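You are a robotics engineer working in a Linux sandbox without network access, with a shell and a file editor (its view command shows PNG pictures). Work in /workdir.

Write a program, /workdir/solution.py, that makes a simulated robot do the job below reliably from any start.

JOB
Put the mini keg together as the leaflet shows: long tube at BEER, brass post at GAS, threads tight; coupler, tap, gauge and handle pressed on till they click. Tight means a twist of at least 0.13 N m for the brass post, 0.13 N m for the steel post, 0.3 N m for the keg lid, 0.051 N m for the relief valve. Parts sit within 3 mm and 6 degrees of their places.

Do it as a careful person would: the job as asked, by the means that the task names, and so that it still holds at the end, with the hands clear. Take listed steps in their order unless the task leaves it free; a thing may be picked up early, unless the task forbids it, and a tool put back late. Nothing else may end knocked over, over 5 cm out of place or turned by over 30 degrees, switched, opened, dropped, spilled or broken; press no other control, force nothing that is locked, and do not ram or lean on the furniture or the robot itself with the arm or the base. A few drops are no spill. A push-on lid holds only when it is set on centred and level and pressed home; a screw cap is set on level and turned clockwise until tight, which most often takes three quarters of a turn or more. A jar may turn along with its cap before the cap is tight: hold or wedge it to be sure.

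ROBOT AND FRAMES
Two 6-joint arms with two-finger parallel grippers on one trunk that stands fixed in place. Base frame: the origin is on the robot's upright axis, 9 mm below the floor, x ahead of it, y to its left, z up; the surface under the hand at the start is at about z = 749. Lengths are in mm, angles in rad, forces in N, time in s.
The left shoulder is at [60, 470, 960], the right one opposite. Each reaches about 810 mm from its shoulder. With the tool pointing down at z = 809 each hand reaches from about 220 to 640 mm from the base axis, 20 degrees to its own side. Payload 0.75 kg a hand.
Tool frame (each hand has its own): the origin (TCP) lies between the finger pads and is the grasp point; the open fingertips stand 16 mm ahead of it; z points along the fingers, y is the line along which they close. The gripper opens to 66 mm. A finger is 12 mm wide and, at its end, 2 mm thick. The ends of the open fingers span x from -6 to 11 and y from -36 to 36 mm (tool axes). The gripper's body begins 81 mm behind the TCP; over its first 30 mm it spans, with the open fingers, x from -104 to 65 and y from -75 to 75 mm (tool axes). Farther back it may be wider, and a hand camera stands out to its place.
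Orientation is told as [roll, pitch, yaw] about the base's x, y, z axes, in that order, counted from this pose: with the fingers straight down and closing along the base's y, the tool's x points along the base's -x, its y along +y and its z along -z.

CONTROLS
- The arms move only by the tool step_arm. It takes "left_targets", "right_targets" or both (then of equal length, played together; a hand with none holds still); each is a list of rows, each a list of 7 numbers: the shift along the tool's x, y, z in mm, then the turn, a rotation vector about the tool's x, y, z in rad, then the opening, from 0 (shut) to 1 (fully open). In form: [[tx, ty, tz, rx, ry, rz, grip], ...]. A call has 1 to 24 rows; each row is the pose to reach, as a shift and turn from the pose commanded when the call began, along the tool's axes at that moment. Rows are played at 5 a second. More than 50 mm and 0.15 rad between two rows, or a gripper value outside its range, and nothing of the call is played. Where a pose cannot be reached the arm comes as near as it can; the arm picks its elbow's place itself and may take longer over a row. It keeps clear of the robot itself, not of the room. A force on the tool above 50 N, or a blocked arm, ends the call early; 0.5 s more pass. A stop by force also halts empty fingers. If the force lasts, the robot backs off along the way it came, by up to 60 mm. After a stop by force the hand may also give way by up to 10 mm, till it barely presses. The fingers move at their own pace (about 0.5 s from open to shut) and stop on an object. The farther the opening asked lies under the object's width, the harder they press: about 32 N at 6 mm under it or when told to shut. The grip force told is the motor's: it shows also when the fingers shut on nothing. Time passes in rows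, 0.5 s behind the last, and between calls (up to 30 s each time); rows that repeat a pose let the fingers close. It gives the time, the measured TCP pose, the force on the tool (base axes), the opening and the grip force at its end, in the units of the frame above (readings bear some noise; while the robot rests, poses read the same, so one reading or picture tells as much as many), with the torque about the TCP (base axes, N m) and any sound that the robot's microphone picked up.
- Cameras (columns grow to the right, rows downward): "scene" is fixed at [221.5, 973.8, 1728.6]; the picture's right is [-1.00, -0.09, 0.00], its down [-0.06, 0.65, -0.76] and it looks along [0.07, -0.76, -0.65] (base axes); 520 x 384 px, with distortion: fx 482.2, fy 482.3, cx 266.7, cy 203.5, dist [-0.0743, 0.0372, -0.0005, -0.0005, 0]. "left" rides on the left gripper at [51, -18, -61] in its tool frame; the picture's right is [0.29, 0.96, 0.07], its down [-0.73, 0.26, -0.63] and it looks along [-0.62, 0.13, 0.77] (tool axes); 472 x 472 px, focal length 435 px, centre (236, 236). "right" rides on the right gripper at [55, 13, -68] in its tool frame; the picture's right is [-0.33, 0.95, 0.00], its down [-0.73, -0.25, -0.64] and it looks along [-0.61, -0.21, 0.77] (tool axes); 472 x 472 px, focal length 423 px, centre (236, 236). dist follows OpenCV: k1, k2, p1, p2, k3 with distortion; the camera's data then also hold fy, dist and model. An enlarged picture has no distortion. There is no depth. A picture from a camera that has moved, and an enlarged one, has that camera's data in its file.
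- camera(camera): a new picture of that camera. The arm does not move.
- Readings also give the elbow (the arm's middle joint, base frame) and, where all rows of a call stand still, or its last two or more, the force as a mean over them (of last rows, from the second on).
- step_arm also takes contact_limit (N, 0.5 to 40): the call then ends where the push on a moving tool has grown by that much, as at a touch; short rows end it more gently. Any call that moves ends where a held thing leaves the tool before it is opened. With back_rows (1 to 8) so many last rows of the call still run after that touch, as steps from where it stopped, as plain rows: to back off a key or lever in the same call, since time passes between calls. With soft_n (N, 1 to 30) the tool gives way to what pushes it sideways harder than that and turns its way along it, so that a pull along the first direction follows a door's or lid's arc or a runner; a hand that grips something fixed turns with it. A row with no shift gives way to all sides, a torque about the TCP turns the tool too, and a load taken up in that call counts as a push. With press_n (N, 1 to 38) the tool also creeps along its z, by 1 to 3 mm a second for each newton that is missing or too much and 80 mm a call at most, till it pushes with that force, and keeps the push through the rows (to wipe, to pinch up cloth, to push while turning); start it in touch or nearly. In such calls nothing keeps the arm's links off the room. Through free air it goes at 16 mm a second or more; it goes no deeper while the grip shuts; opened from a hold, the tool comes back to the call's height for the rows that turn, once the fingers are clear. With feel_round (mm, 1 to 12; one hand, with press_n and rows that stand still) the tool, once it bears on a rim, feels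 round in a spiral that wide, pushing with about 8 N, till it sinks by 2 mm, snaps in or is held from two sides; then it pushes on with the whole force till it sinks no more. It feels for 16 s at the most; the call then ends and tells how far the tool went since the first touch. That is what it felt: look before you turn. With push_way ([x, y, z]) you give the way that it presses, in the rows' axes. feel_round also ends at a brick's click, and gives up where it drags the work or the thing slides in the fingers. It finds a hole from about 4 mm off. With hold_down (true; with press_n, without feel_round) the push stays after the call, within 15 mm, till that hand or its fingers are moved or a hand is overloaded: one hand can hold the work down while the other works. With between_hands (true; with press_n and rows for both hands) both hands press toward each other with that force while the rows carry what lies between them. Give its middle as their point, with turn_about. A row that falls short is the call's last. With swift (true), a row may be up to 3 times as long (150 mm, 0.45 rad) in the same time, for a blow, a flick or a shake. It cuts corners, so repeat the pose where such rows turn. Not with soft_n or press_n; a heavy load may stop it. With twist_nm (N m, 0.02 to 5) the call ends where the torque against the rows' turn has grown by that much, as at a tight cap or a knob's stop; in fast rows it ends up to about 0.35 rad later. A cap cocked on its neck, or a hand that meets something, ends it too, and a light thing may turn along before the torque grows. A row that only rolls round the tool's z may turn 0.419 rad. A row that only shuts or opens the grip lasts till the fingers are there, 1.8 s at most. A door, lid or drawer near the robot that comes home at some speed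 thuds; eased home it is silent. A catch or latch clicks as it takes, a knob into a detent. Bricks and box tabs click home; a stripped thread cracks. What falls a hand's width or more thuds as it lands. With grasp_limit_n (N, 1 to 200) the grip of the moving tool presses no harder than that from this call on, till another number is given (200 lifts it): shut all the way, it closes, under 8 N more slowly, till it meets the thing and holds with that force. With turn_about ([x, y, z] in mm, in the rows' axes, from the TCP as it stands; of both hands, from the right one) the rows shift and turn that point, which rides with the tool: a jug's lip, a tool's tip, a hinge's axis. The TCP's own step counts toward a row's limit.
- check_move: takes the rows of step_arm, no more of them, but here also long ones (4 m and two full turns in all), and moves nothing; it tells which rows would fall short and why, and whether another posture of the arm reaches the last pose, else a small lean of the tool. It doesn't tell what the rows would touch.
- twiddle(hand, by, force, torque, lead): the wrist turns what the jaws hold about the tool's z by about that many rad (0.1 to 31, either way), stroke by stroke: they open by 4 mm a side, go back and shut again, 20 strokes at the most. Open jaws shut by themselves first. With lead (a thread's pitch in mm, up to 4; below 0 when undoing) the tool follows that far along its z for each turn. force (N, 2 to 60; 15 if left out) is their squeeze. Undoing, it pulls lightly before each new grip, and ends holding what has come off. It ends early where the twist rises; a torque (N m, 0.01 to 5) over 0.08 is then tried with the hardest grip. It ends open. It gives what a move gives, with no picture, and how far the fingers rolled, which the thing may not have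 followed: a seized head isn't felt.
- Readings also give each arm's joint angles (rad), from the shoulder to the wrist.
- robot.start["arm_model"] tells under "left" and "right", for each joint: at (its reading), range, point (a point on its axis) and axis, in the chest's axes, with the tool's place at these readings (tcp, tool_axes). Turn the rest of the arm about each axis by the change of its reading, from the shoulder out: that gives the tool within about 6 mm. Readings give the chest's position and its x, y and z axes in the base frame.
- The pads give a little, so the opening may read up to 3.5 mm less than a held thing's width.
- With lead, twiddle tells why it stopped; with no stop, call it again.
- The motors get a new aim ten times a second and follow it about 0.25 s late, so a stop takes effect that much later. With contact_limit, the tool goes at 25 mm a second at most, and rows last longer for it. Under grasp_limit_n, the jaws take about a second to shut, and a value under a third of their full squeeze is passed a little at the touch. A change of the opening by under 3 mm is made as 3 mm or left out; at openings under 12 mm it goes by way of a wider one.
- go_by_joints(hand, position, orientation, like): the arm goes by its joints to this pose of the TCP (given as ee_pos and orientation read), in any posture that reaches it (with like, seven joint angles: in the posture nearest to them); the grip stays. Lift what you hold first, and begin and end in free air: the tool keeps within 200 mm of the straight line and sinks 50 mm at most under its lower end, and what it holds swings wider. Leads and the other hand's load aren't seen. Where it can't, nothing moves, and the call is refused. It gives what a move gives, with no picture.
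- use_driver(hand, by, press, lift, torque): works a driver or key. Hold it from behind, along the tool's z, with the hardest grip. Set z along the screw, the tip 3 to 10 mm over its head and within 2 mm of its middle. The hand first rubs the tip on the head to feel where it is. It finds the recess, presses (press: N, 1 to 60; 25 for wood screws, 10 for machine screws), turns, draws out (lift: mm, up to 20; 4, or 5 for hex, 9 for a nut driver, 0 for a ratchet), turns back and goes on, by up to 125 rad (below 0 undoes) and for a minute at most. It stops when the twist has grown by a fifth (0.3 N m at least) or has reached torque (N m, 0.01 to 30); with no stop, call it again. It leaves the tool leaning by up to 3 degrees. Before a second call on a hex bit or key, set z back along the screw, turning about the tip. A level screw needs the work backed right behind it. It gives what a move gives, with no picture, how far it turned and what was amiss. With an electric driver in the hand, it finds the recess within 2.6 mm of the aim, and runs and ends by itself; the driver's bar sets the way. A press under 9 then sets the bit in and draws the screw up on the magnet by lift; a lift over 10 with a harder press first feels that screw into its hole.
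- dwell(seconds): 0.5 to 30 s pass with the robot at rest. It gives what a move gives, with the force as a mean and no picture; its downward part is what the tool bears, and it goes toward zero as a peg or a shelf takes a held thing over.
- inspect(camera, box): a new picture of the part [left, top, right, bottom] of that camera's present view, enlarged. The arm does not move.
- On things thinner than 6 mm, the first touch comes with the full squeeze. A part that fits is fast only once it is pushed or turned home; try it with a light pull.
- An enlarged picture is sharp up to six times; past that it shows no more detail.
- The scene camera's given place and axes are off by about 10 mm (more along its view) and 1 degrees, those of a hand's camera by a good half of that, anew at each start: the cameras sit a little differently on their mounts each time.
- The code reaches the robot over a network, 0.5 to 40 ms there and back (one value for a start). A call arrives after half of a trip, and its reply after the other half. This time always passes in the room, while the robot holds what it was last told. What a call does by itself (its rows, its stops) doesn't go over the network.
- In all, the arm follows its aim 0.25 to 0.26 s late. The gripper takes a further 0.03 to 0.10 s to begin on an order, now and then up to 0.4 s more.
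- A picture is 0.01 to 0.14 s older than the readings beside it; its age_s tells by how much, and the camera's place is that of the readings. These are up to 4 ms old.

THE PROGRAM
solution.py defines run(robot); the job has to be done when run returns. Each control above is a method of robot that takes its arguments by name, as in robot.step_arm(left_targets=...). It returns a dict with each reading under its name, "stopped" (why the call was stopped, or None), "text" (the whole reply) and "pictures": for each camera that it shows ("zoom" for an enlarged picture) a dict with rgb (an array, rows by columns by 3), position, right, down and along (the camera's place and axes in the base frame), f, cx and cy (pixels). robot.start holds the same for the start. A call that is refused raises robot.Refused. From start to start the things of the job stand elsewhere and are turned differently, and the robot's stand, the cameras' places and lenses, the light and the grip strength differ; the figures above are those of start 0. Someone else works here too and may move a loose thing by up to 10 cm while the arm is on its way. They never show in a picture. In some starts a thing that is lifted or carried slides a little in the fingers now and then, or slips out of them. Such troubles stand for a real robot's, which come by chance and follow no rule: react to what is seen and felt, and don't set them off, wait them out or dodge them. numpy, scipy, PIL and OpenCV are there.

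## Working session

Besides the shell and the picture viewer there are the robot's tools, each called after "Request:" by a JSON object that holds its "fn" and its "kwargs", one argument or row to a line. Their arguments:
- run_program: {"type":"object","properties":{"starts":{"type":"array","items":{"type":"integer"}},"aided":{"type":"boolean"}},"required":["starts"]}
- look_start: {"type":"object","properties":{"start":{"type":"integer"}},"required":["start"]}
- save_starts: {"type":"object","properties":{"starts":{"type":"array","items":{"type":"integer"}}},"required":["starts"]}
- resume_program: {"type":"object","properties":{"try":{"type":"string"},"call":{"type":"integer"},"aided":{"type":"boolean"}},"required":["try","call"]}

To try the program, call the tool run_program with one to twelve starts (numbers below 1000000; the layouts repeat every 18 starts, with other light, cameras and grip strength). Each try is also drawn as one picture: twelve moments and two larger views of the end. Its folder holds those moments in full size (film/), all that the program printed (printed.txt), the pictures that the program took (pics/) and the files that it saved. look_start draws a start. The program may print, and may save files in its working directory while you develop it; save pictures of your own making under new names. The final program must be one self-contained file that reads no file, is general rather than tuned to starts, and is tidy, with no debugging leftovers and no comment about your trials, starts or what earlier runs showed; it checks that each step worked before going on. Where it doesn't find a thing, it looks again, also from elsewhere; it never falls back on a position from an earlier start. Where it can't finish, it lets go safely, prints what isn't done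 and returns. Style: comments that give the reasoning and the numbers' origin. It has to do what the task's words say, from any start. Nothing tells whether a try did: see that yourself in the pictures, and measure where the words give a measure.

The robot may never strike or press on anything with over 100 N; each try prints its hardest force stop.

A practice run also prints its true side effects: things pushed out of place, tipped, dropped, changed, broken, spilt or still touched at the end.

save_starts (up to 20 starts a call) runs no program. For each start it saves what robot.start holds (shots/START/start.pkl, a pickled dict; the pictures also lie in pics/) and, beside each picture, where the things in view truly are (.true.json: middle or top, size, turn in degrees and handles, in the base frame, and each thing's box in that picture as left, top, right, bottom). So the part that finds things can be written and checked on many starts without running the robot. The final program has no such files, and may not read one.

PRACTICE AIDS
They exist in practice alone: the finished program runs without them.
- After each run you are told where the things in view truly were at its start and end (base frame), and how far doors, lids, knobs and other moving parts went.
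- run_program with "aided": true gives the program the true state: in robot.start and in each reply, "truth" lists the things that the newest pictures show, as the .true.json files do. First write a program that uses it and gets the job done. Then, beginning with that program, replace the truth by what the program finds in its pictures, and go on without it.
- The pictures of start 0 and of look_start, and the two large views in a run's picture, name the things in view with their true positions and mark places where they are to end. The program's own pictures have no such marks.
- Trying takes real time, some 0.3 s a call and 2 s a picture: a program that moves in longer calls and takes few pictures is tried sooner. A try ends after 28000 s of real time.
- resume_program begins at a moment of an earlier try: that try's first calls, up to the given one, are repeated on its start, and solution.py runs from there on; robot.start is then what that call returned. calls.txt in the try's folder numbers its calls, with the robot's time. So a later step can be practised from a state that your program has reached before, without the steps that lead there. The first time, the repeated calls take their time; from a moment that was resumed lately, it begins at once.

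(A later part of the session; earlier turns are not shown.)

Request:
{"fn": "run_program", "kwargs": {
  "starts": [3,5,10,11,12,13,14,15,16,17],
  "aided": true
}}

```text
start 3: the program ran to its end; ended at 1508 s after 800 calls; force stops 0; side effects: none; picture: runs/037_start3/film.png
truly, at the start (base frame, mm): mini keg middle [530.0, 7.0, 839.0], turned 52.0 degrees; short gas tube middle [607.0, 233.0, 774.0], turned -171.0 degrees; poppet middle [523.0, 223.0, 789.0], turned -32.0 degrees; long dip tube middle [530.0, 340.0, 833.0], turned 154.0 degrees; poppet middle [520.0, 164.0, 789.0], turned -31.0 degrees; lid seal middle [497.0, -219.0, 771.0], turned -77.0 degrees; brass post middle [322.0, 40.0, 760.0], turned -82.0 degrees; gas coupler middle [644.0, -375.0, 762.0], turned -92.0 degrees; steel post middle [344.0, 253.0, 760.0], turned -81.0 degrees; beer tap middle [320.0, -139.0, 760.0], turned -30.0 degrees; keg lid middle [539.0, 455.0, 762.0], turned 109.0 degrees; relief valve middle [394.0, 242.0, 759.0], turned -60.0 degrees; pressure gauge middle [384.0, -234.0, 758.0], turned -19.0 degrees; tap handle middle [452.0, -369.0, 760.0], turned -119.0 degrees; drying board middle [514.0, -292.0, 759.0], turned -77.0 degrees; tube rack middle [525.0, 250.0, 765.0], turned -93.0 degrees
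truly, at the end (base frame, mm): mini keg middle [341.0, 63.0, 839.0], turned 32.0 degrees; short gas tube middle [607.0, 233.0, 774.0], turned -171.0 degrees; poppet middle [523.0, 223.0, 789.0], turned -32.0 degrees; long dip tube middle [530.0, 340.0, 833.0], turned 154.0 degrees; poppet middle [520.0, 164.0, 789.0], turned -31.0 degrees; lid seal middle [497.0, -219.0, 771.0], turned -77.0 degrees; brass post middle [347.0, -327.0, 766.0], turned 75.0 degrees; gas coupler middle [644.0, -375.0, 762.0], turned -92.0 degrees; steel post middle [344.0, 253.0, 760.0], turned -81.0 degrees; beer tap middle [320.0, -139.0, 760.0], turned -30.0 degrees; keg lid middle [539.0, 455.0, 762.0], turned 109.0 degrees; relief valve middle [394.0, 242.0, 759.0], turned -60.0 degrees; pressure gauge middle [384.0, -234.0, 758.0], turned -19.0 degrees; tap handle middle [452.0, -369.0, 760.0], turned -119.0 degrees; drying board middle [514.0, -292.0, 759.0], turned -77.0 degrees
missing ['long tube']
calls 800 clock 1507.8 cpu 148 wall 1187

start 5: the program ran to its end; ended at 463 s after 224 calls; force stops 0; side effects: none; picture: runs/037_start5/film.png
truly, at the start (base frame, mm): mini keg middle [319.0, 143.0, 825.0], turned -105.0 degrees; short gas tube middle [305.0, 414.0, 761.0], turned 95.0 degrees; poppet middle [590.0, 301.0, 776.0], turned -106.0 degrees; long dip tube middle [630.0, 409.0, 819.0], turned 53.0 degrees; poppet middle [570.0, 248.0, 776.0], turned -50.0 degrees; lid seal middle [413.0, -66.0, 758.0], turned -99.0 degrees; brass post middle [459.0, 320.0, 748.0], turned -123.0 degrees; gas coupler middle [258.0, -29.0, 750.0], turned -165.0 degrees; steel post middle [457.0, 424.0, 748.0], turned 66.0 degrees; beer tap middle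 [337.0, -323.0, 748.0], turned -23.0 degrees; keg lid middle [283.0, 521.0, 750.0], turned 162.0 degrees; relief valve middle [256.0, 336.0, 747.0], turned -4.0 degrees; pressure gauge middle [338.0, -110.0, 746.0], turned 74.0 degrees; tap handle middle [485.0, -157.0, 748.0], turned -169.0 degrees; drying board middle [401.0, -139.0, 747.0], turned -99.0 degrees
truly, at the end (base frame, mm): mini keg middle [319.0, 143.0, 825.0], turned -105.0 degrees; short gas tube middle [305.0, 414.0, 761.0], turned 95.0 degrees; poppet middle [590.0, 301.0, 776.0], turned -106.0 degrees; long dip tube middle [630.0, 409.0, 819.0], turned 53.0 degrees; poppet middle [570.0, 248.0, 776.0], turned -50.0 degrees; lid seal middle [413.0, -66.0, 758.0], turned -99.0 degrees; brass post middle [459.0, 320.0, 748.0], turned -123.0 degrees; gas coupler middle [258.0, -29.0, 750.0], turned -165.0 degrees; steel post middle [457.0, 424.0, 748.0], turned 66.0 degrees; beer tap middle [337.0, -323.0, 748.0], turned -23.0 degrees; keg lid middle [283.0, 521.0, 750.0], turned 162.0 degrees; relief valve middle [256.0, 336.0, 747.0], turned -4.0 degrees; pressure gauge middle [338.0, -110.0, 746.0], turned 74.0 degrees; tap handle middle [485.0, -157.0, 748.0], turned -169.0 degrees; tube rack middle [599.0, 326.0, 753.0], turned -110.0 degrees
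calls 224 clock 463.3 cpu 74 wall 447

start 10: the program ran to its end; ended at 1282 s after 645 calls; force stops 0; side effects: none; picture: runs/037_start10/film.png
truly, at the start (base frame, mm): mini keg middle [551.0, 38.0, 819.0], turned -84.0 degrees; short gas tube middle [654.0, 258.0, 756.0], turned 96.0 degrees; poppet middle [475.0, 321.0, 771.0], turned -2.0 degrees; long dip tube middle [434.0, 428.0, 814.0], turned 130.0 degrees; poppet middle [495.0, 268.0, 771.0], turned 150.0 degrees; lid seal middle [561.0, -157.0, 753.0], turned -79.0 degrees; brass post middle [294.0, 98.0, 744.0], turned 99.0 degrees; gas coupler middle [343.0, -303.0, 745.0], turned 148.0 degrees; steel post middle [409.0, 164.0, 744.0], turned 109.0 degrees; beer tap middle [491.0, -304.0, 743.0], turned -76.0 degrees; keg lid middle [331.0, 321.0, 745.0], turned 20.0 degrees; relief valve middle [355.0, 242.0, 742.0], turned 115.0 degrees; pressure gauge middle [355.0, -193.0, 741.0], turned 164.0 degrees; tap handle middle [400.0, -83.0, 743.0], turned -59.0 degrees
truly, at the end (base frame, mm): mini keg middle [324.0, -6.0, 819.0], turned -84.0 degrees; short gas tube middle [654.0, 258.0, 756.0], turned 96.0 degrees; poppet middle [423.0, 376.0, 771.0], turned 7.0 degrees; long dip tube middle [354.0, 466.0, 814.0], turned 141.0 degrees; poppet middle [457.0, 330.0, 771.0], turned 157.0 degrees; lid seal middle [561.0, -157.0, 753.0], turned -79.0 degrees; brass post middle [304.0, 502.0, 749.0], turned 14.0 degrees; gas coupler middle [343.0, -303.0, 745.0], turned 148.0 degrees; steel post middle [409.0, 164.0, 744.0], turned 109.0 degrees; beer tap middle [491.0, -304.0, 743.0], turned -76.0 degrees; keg lid middle [331.0, 321.0, 745.0], turned 20.0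 degrees; relief valve middle [355.0, 242.0, 742.0], turned 115.0 degrees; pressure gauge middle [355.0, -193.0, 741.0], turned 164.0 degrees; tap handle middle [427.0, -425.0, 743.0], turned 80.0 degrees; tube rack middle [409.0, 397.0, 748.0], turned -54.0 degrees
calls 645 clock 1281.6 cpu 158 wall 1076

start 11: the program ran to its end; ended at 510 s after 252 calls; force stops 0; side effects: none; picture: runs/037_start11/film.png
truly, at the start (base frame, mm): mini keg middle [480.0, -27.0, 813.0], turned -145.0 degrees; short gas tube middle [420.0, 235.0, 754.0], turned -51.0 degrees; long dip tube middle [674.0, 333.0, 808.0], turned -27.0 degrees; lid seal middle [569.0, -192.0, 751.0], turned -93.0 degrees; brass post middle [424.0, 183.0, 742.0], turned 9.0 degrees; gas coupler middle [433.0, -196.0, 743.0], turned -6.0 degrees; steel post middle [530.0, 343.0, 747.0], turned 139.0 degrees; beer tap middle [331.0, -250.0, 741.0], turned -30.0 degrees; keg lid middle [545.0, 205.0, 743.0], turned -72.0 degrees; pressure gauge middle [484.0, -280.0, 740.0], turned -101.0 degrees; tap handle middle [381.0, -338.0, 741.0], turned -144.0 degrees; drying board middle [565.0, -260.0, 741.0], turned -93.0 degrees
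truly, at the end (base frame, mm): mini keg middle [377.0, -30.0, 813.0], turned -94.0 degrees; short gas tube middle [420.0, 235.0, 754.0], turned -51.0 degrees; long dip tube middle [674.0, 333.0, 808.0], turned -27.0 degrees; lid seal middle [569.0, -192.0, 751.0], turned -93.0 degrees; gas coupler middle [433.0, -196.0, 743.0], turned -6.0 degrees; beer tap middle [331.0, -250.0, 741.0], turned -30.0 degrees; keg lid middle [545.0, 205.0, 743.0], turned -72.0 degrees; relief valve middle [520.0, 453.0, 740.0], turned 55.0 degrees; pressure gauge middle [484.0, -280.0, 740.0], turned -101.0 degrees; tap handle middle [381.0, -338.0, 741.0], turned -144.0 degrees
calls 252 clock 510.0 cpu 78 wall 474

start 12: the program ran to its end; ended at 808 s after 417 calls; force stops 0; side effects: none; picture: runs/037_start12/film.png
truly, at the start (base frame, mm): mini keg middle [384.0, -101.0, 819.0], turned 55.0 degrees; short gas tube middle [558.0, 210.0, 759.0], turned -65.0 degrees; poppet middle [461.0, 186.0, 773.0], turned 15.0 degrees; long dip tube middle [443.0, 293.0, 814.0], turned -152.0 degrees; poppet middle [470.0, 132.0, 773.0], turned -146.0 degrees; lid seal middle [501.0, -263.0, 756.0], turned -89.0 degrees; brass post middle [440.0, 415.0, 747.0], turned -178.0 degrees; gas coupler middle [614.0, 5.0, 749.0], turned 2.0 degrees; steel post middle [303.0, 91.0, 747.0], turned -178.0 degrees; beer tap middle [418.0, -464.0, 746.0], turned -28.0 degrees; keg lid middle [316.0, 194.0, 749.0], turned -114.0 degrees; relief valve middle [357.0, 100.0, 746.0], turned 27.0 degrees; pressure gauge middle [577.0, -267.0, 745.0], turned 41.0 degrees; tap handle middle [428.0, -367.0, 746.0], turned 33.0 degrees; tube rack middle [457.0, 210.0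, 751.0], turned -80.0 degrees; drying board middle [502.0, -332.0, 746.0], turned -89.0 degrees
truly, at the end (base frame, mm): mini keg middle [294.0, -103.0, 819.0], turned 54.0 degrees; short gas tube middle [558.0, 210.0, 759.0], turned -65.0 degrees; poppet middle [461.0, 186.0, 773.0], turned 15.0 degrees; long dip tube middle [443.0, 293.0, 814.0], turned -152.0 degrees; poppet middle [470.0, 132.0, 773.0], turned -146.0 degrees; lid seal middle [501.0, -263.0, 756.0], turned -89.0 degrees; brass post middle [440.0, 415.0, 747.0], turned -178.0 degrees; gas coupler middle [614.0, 5.0, 749.0], turned 2.0 degrees; beer tap middle [418.0, -464.0, 746.0], turned -28.0 degrees; keg lid middle [316.0, 194.0, 749.0], turned -114.0 degrees; relief valve middle [357.0, 100.0, 746.0], turned 27.0 degrees; pressure gauge middle [577.0, -267.0, 745.0], turned 41.0 degrees; tap handle middle [428.0, -367.0, 746.0], turned 33.0 degrees; tube rack middle [457.0, 210.0, 751.0], turned -80.0 degrees
calls 417 clock 807.8 cpu 113 wall 703

start 13: the program ran to its end; ended at 2407 s after 1228 calls; force stops 0; side effects: none; picture: runs/037_start13/film.png
truly, at the start (base frame, mm): mini keg middle [500.0, -13.0, 820.0], turned -86.0 degrees; short gas tube middle [559.0, 367.0, 761.0], turned -42.0 degrees; poppet middle [546.0, 193.0, 775.0], turned -139.0 degrees; long dip tube middle [537.0, 299.0, 815.0], turned 98.0 degrees; poppet middle [550.0, 141.0, 775.0], turned -53.0 degrees; lid seal middle [508.0, -264.0, 759.0], turned -86.0 degrees; brass post middle [470.0, 130.0, 749.0], turned -62.0 degrees; gas coupler middle [404.0, -179.0, 751.0], turned -76.0 degrees; steel post middle [444.0, 244.0, 749.0], turned -141.0 degrees; beer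 tap middle [323.0, -320.0, 749.0], turned 78.0 degrees; keg lid middle [366.0, 159.0, 751.0], turned -62.0 degrees; relief valve middle [318.0, -1.0, 748.0], turned -163.0 degrees; pressure gauge middle [566.0, -160.0, 748.0], turned -54.0 degrees; tap handle middle [606.0, -289.0, 749.0], turned 13.0 degrees; tube rack middle [544.0, 217.0, 753.0], turned -85.0 degrees
truly, at the end (base frame, mm): mini keg middle [333.0, -19.0, 820.0], turned -87.0 degrees; short gas tube middle [559.0, 367.0, 761.0], turned -42.0 degrees; poppet middle [546.0, 193.0, 775.0], turned -139.0 degrees; long dip tube middle [537.0, 299.0, 815.0], turned 98.0 degrees; poppet middle [550.0, 141.0, 775.0], turned -53.0 degrees; lid seal middle [508.0, -264.0, 759.0], turned -86.0 degrees; brass post middle [470.0, 130.0, 749.0], turned -62.0 degrees; gas coupler middle [404.0, -179.0, 751.0], turned -76.0 degrees; steel post middle [444.0, 244.0, 749.0], turned -141.0 degrees; beer tap middle [323.0, -320.0, 749.0], turned 78.0 degrees; keg lid middle [366.0, 159.0, 751.0], turned -62.0 degrees; relief valve middle [521.0, 557.0, 748.0], turned 91.0 degrees; pressure gauge middle [566.0, -160.0, 748.0], turned -54.0 degrees; tap handle middle [606.0, -289.0, 749.0], turned 13.0 degrees
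missing ['handle']
calls 1228 clock 2406.8 cpu 204 wall 1755

start 14: the program ran to its end; ended at 306 s after 161 calls; force stops 0; side effects: none; picture: runs/037_start14/film.png
truly, at the start (base frame, mm): mini keg middle [474.0, -4.0, 823.0], turned 145.0 degrees; short gas tube middle [696.0, 150.0, 757.0], turned 121.0 degrees; poppet middle [529.0, 264.0, 772.0], turned -90.0 degrees; long dip tube middle [549.0, 382.0, 817.0], turned 147.0 degrees; poppet middle [519.0, 205.0, 772.0], turned -149.0 degrees; lid seal middle [607.0, -226.0, 754.0], turned -92.0 degrees; brass post middle [301.0, 129.0, 744.0], turned 137.0 degrees; gas coupler middle [475.0, -228.0, 746.0], turned 128.0 degrees; steel post middle [341.0, 238.0, 744.0], turned 140.0 degrees; beer tap middle [394.0, -278.0, 743.0], turned 172.0 degrees; keg lid middle [373.0, 434.0, 745.0], turned 124.0 degrees; relief valve middle [415.0, 152.0, 742.0], turned 162.0 degrees; pressure gauge middle [381.0, -363.0, 742.0], turned -86.0 degrees; tap handle middle [632.0, -115.0, 743.0], turned 113.0 degrees; tube rack middle [533.0, 291.0, 748.0], turned -100.0 degrees
truly, at the end (base frame, mm): mini keg middle [474.0, -4.0, 823.0], turned 145.0 degrees; short gas tube middle [696.0, 150.0, 757.0], turned 121.0 degrees; poppet middle [529.0, 264.0, 772.0], turned -90.0 degrees; long dip tube middle [549.0, 382.0, 817.0], turned 147.0 degrees; poppet middle [519.0, 205.0, 772.0], turned -149.0 degrees; lid seal middle [607.0, -226.0, 754.0], turned -92.0 degrees; brass post middle [301.0, 129.0, 744.0], turned 137.0 degrees; gas coupler middle [475.0, -228.0, 746.0], turned 128.0 degrees; steel post middle [341.0, 238.0, 744.0], turned 140.0 degrees; beer tap middle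 [394.0, -278.0, 743.0], turned 172.0 degrees; keg lid middle [373.0, 434.0, 745.0], turned 124.0 degrees; relief valve middle [415.0, 152.0, 742.0], turned 162.0 degrees; pressure gauge middle [381.0, -363.0, 742.0], turned -86.0 degrees; tap handle middle [632.0, -115.0, 743.0], turned 113.0 degrees; tube rack middle [533.0, 291.0, 748.0], turned -100.0 degrees
GAVE UP the right arm has no free way None
calls 161 clock 306.0 cpu 40 wall 290

start 15: the program ran to its end; ended at 1428 s after 736 calls; force stops 0; side effects: none; picture: runs/037_start15/film.png
truly, at the start (base frame, mm): mini keg middle [473.0, 62.0, 821.0], turned -8.0 degrees; short gas tube middle [631.0, 314.0, 759.0], turned -110.0 degrees; poppet middle [513.0, 311.0, 773.0], turned 12.0 degrees; long dip tube middle [513.0, 424.0, 816.0], turned -59.0 degrees; poppet middle [513.0, 254.0, 773.0], turned -123.0 degrees; lid seal middle [408.0, -233.0, 756.0], turned -71.0 degrees; brass post middle [437.0, 374.0, 746.0], turned -4.0 degrees; gas coupler middle [323.0, 53.0, 748.0], turned 179.0 degrees; steel post middle [320.0, 127.0, 746.0], turned -78.0 degrees; beer tap middle [306.0, -80.0, 745.0], turned 152.0 degrees; keg lid middle [283.0, 402.0, 747.0], turned -110.0 degrees; pressure gauge middle [449.0, -339.0, 754.0], turned 74.0 degrees; tap handle middle [534.0, -100.0, 745.0], turned -127.0 degrees; tube rack middle [513.0, 337.0, 750.0], turned -90.0 degrees; drying board middle [431.0, -302.0, 745.0], turned -71.0 degrees
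truly, at the end (base frame, mm): mini keg middle [291.0, -47.0, 821.0], turned -23.0 degrees; short gas tube middle [631.0, 314.0, 759.0], turned -110.0 degrees; poppet middle [513.0, 311.0, 773.0], turned 12.0 degrees; long dip tube middle [513.0, 424.0, 816.0], turned -59.0 degrees; poppet middle [513.0, 254.0, 773.0], turned -123.0 degrees; lid seal middle [408.0, -233.0, 756.0], turned -71.0 degrees; brass post middle [437.0, 374.0, 746.0], turned -4.0 degrees; gas coupler middle [384.0, 271.0, 748.0], turned -14.0 degrees; steel post middle [320.0, 127.0, 746.0], turned -78.0 degrees; beer tap middle [448.0, -508.0, 745.0], turned 76.0 degrees; keg lid middle [283.0, 402.0, 747.0], turned -110.0 degrees; relief valve middle [263.0, 313.0, 744.0], turned -70.0 degrees; pressure gauge middle [449.0, -339.0, 754.0], turned 74.0 degrees; tap handle middle [534.0, -100.0, 745.0], turned -127.0 degrees; drying board middle [431.0, -302.0, 745.0], turned -71.0 degrees; tube rack middle [513.0, 337.0, 750.0], turned -90.0 degrees
missing ['long tube', 'lid']
calls 736 clock 1428.1 cpu 151 wall 1138

start 16: the program ran to its end; ended at 1313 s after 694 calls; force stops 0; side effects: none; picture: runs/037_start16/film.png
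truly, at the start (base frame, mm): mini keg middle [439.0, -92.0, 820.0], turned 65.0 degrees; short gas tube middle [624.0, 132.0, 762.0], turned 104.0 degrees; poppet middle [485.0, 219.0, 776.0], turned -142.0 degrees; long dip tube middle [481.0, 325.0, 816.0], turned -169.0 degrees; poppet middle [488.0, 166.0, 776.0], turned -42.0 degrees; lid seal middle [450.0, -287.0, 759.0], turned -95.0 degrees; brass post middle [347.0, 156.0, 750.0], turned 33.0 degrees; gas coupler middle [327.0, -268.0, 752.0], turned -104.0 degrees; steel post middle [453.0, 100.0, 750.0], turned -164.0 degrees; beer tap middle [557.0, -360.0, 749.0], turned -37.0 degrees; keg lid middle [258.0, 311.0, 751.0], turned -162.0 degrees; pressure gauge middle [249.0, -250.0, 748.0], turned 82.0 degrees; tap handle middle [406.0, -518.0, 749.0], turned -41.0 degrees; tube rack middle [484.0, 243.0, 754.0], turned -87.0 degrees; drying board middle [443.0, -354.0, 749.0], turned -95.0 degrees
truly, at the end (base frame, mm): mini keg middle [293.0, -28.0, 820.0], turned 76.0 degrees; short gas tube middle [624.0, 132.0, 762.0], turned 104.0 degrees; poppet middle [485.0, 219.0, 776.0], turned -142.0 degrees; long dip tube middle [481.0, 325.0, 816.0], turned -169.0 degrees; poppet middle [488.0, 166.0, 776.0], turned -42.0 degrees; lid seal middle [450.0, -287.0, 759.0], turned -95.0 degrees; brass post middle [347.0, 156.0, 750.0], turned 33.0 degrees; gas coupler middle [327.0, -268.0, 752.0], turned -104.0 degrees; steel post middle [453.0, 100.0, 750.0], turned -164.0 degrees; beer tap middle [557.0, -360.0, 749.0], turned -37.0 degrees; keg lid middle [258.0, 311.0, 751.0], turned -162.0 degrees; relief valve middle [377.0, 244.0, 748.0], turned -61.0 degrees; pressure gauge middle [249.0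, -250.0, 748.0], turned 82.0 degrees; tube rack middle [484.0, 243.0, 754.0], turned -87.0 degrees; drying board middle [443.0, -354.0, 749.0], turned -95.0 degrees
calls 694 clock 1312.8 cpu 143 wall 1073

start 17: the program ran to its end; ended at 628 s after 327 calls; force stops 0; side effects: none; picture: runs/037_start17/film.png
truly, at the start (base frame, mm): mini keg middle [486.0, -59.0, 816.0], turned -70.0 degrees; short gas tube middle [453.0, 254.0, 757.0], turned 21.0 degrees; poppet middle [378.0, 196.0, 770.0], turned 7.0 degrees; long dip tube middle [336.0, 295.0, 811.0], turned 179.0 degrees; poppet middle [399.0, 146.0, 770.0], turned 92.0 degrees; lid seal middle [587.0, -281.0, 754.0], turned -37.0 degrees; brass post middle [409.0, 42.0, 745.0], turned -149.0 degrees; gas coupler middle [605.0, -160.0, 746.0], turned -20.0 degrees; steel post middle [358.0, 88.0, 745.0], turned -123.0 degrees; beer tap middle [391.0, -204.0, 744.0], turned 134.0 degrees; keg lid middle [204.0, 123.0, 746.0], turned 102.0 degrees; relief valve middle [602.0, 85.0, 743.0], turned -101.0 degrees; pressure gauge middle [475.0, -360.0, 743.0], turned -161.0 degrees; tap handle middle [493.0, -314.0, 744.0], turned -135.0 degrees; tube rack middle [369.0, 218.0, 748.0], turned -67.0 degrees
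truly, at the end (base frame, mm): mini keg middle [336.0, -117.0, 816.0], turned -70.0 degrees; short gas tube middle [453.0, 254.0, 757.0], turned 21.0 degrees; poppet middle [378.0, 196.0, 770.0], turned 7.0 degrees; long dip tube middle [336.0, 295.0, 811.0], turned 179.0 degrees; poppet middle [399.0, 146.0, 770.0], turned 92.0 degrees; lid seal middle [587.0, -281.0, 754.0], turned -37.0 degrees; brass post middle [409.0, 42.0, 745.0], turned -149.0 degrees; gas coupler middle [605.0, -160.0, 746.0], turned -20.0 degrees; steel post middle [358.0, 88.0, 745.0], turned -123.0 degrees; keg lid middle [204.0, 123.0, 746.0], turned 102.0 degrees; relief valve middle [602.0, 85.0, 743.0], turned -101.0 degrees; pressure gauge middle [475.0, -360.0, 743.0], turned -161.0 degrees; tap handle middle [493.0, -314.0, 744.0], turned -135.0 degrees; tube rack middle [369.0, 218.0, 748.0], turned -67.0 degrees
calls 327 clock 627.8 cpu 114 wall 620
```

```bash
cd /workdir && wc -l src/* && ls tools runs | tail -80
```

```text
    12 src/00_head.py
    92 src/10_geometry.py
   168 src/20_solids.py
   116 src/25_parts.py
   184 src/30_picture.py
   104 src/35_chain.py
   127 src/40_room.py
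   308 src/45_arm.py
   113 src/50_calibration.py
   112 src/55_recognise.py
   138 src/57_survey.py
   177 src/60_grasps.py
   199 src/62_looking.py
   212 src/65_handling.py
    96 src/70_setting.py
   135 src/72_fastening.py
    69 src/75_keg.py
    97 src/80_job.py
  2459 total
014_start7
015_start7
016_start7
017_start7
018_start0
021_start7
022_start3
022_start7
023_start7
024_start7
025_start7
026_start7
027_start7
028_start7
029_start7
030_start7
031_start7
032_start0
032_start1
032_start2
032_start3
032_start4
032_start5
032_start6
032_start7
032_start8
033_start3
033_start7
034_start0
034_start1
034_start2
034_start4
034_start5
034_start6
034_start8
034_start9
035_start7
036_start0
036_start1
036_start2
036_start4
036_start6
036_start7
036_start8
036_start9
037_start10
037_start11
037_start12
037_start13
037_start14
037_start15
037_start16
037_start17
037_start3
037_start5

tools:
L
bank.py
build.py
ck.py
ck2.py
dev.py
fitarm.py
fitfingers.py
fitkeg.py
fitparts.py
fitshape.py
fnd.py
lay.py
lay2.py
lay3.py
mont.py
mt.py
pics.py
pl.py
plan.py
shapes0.py
sub.py
sv.py
```

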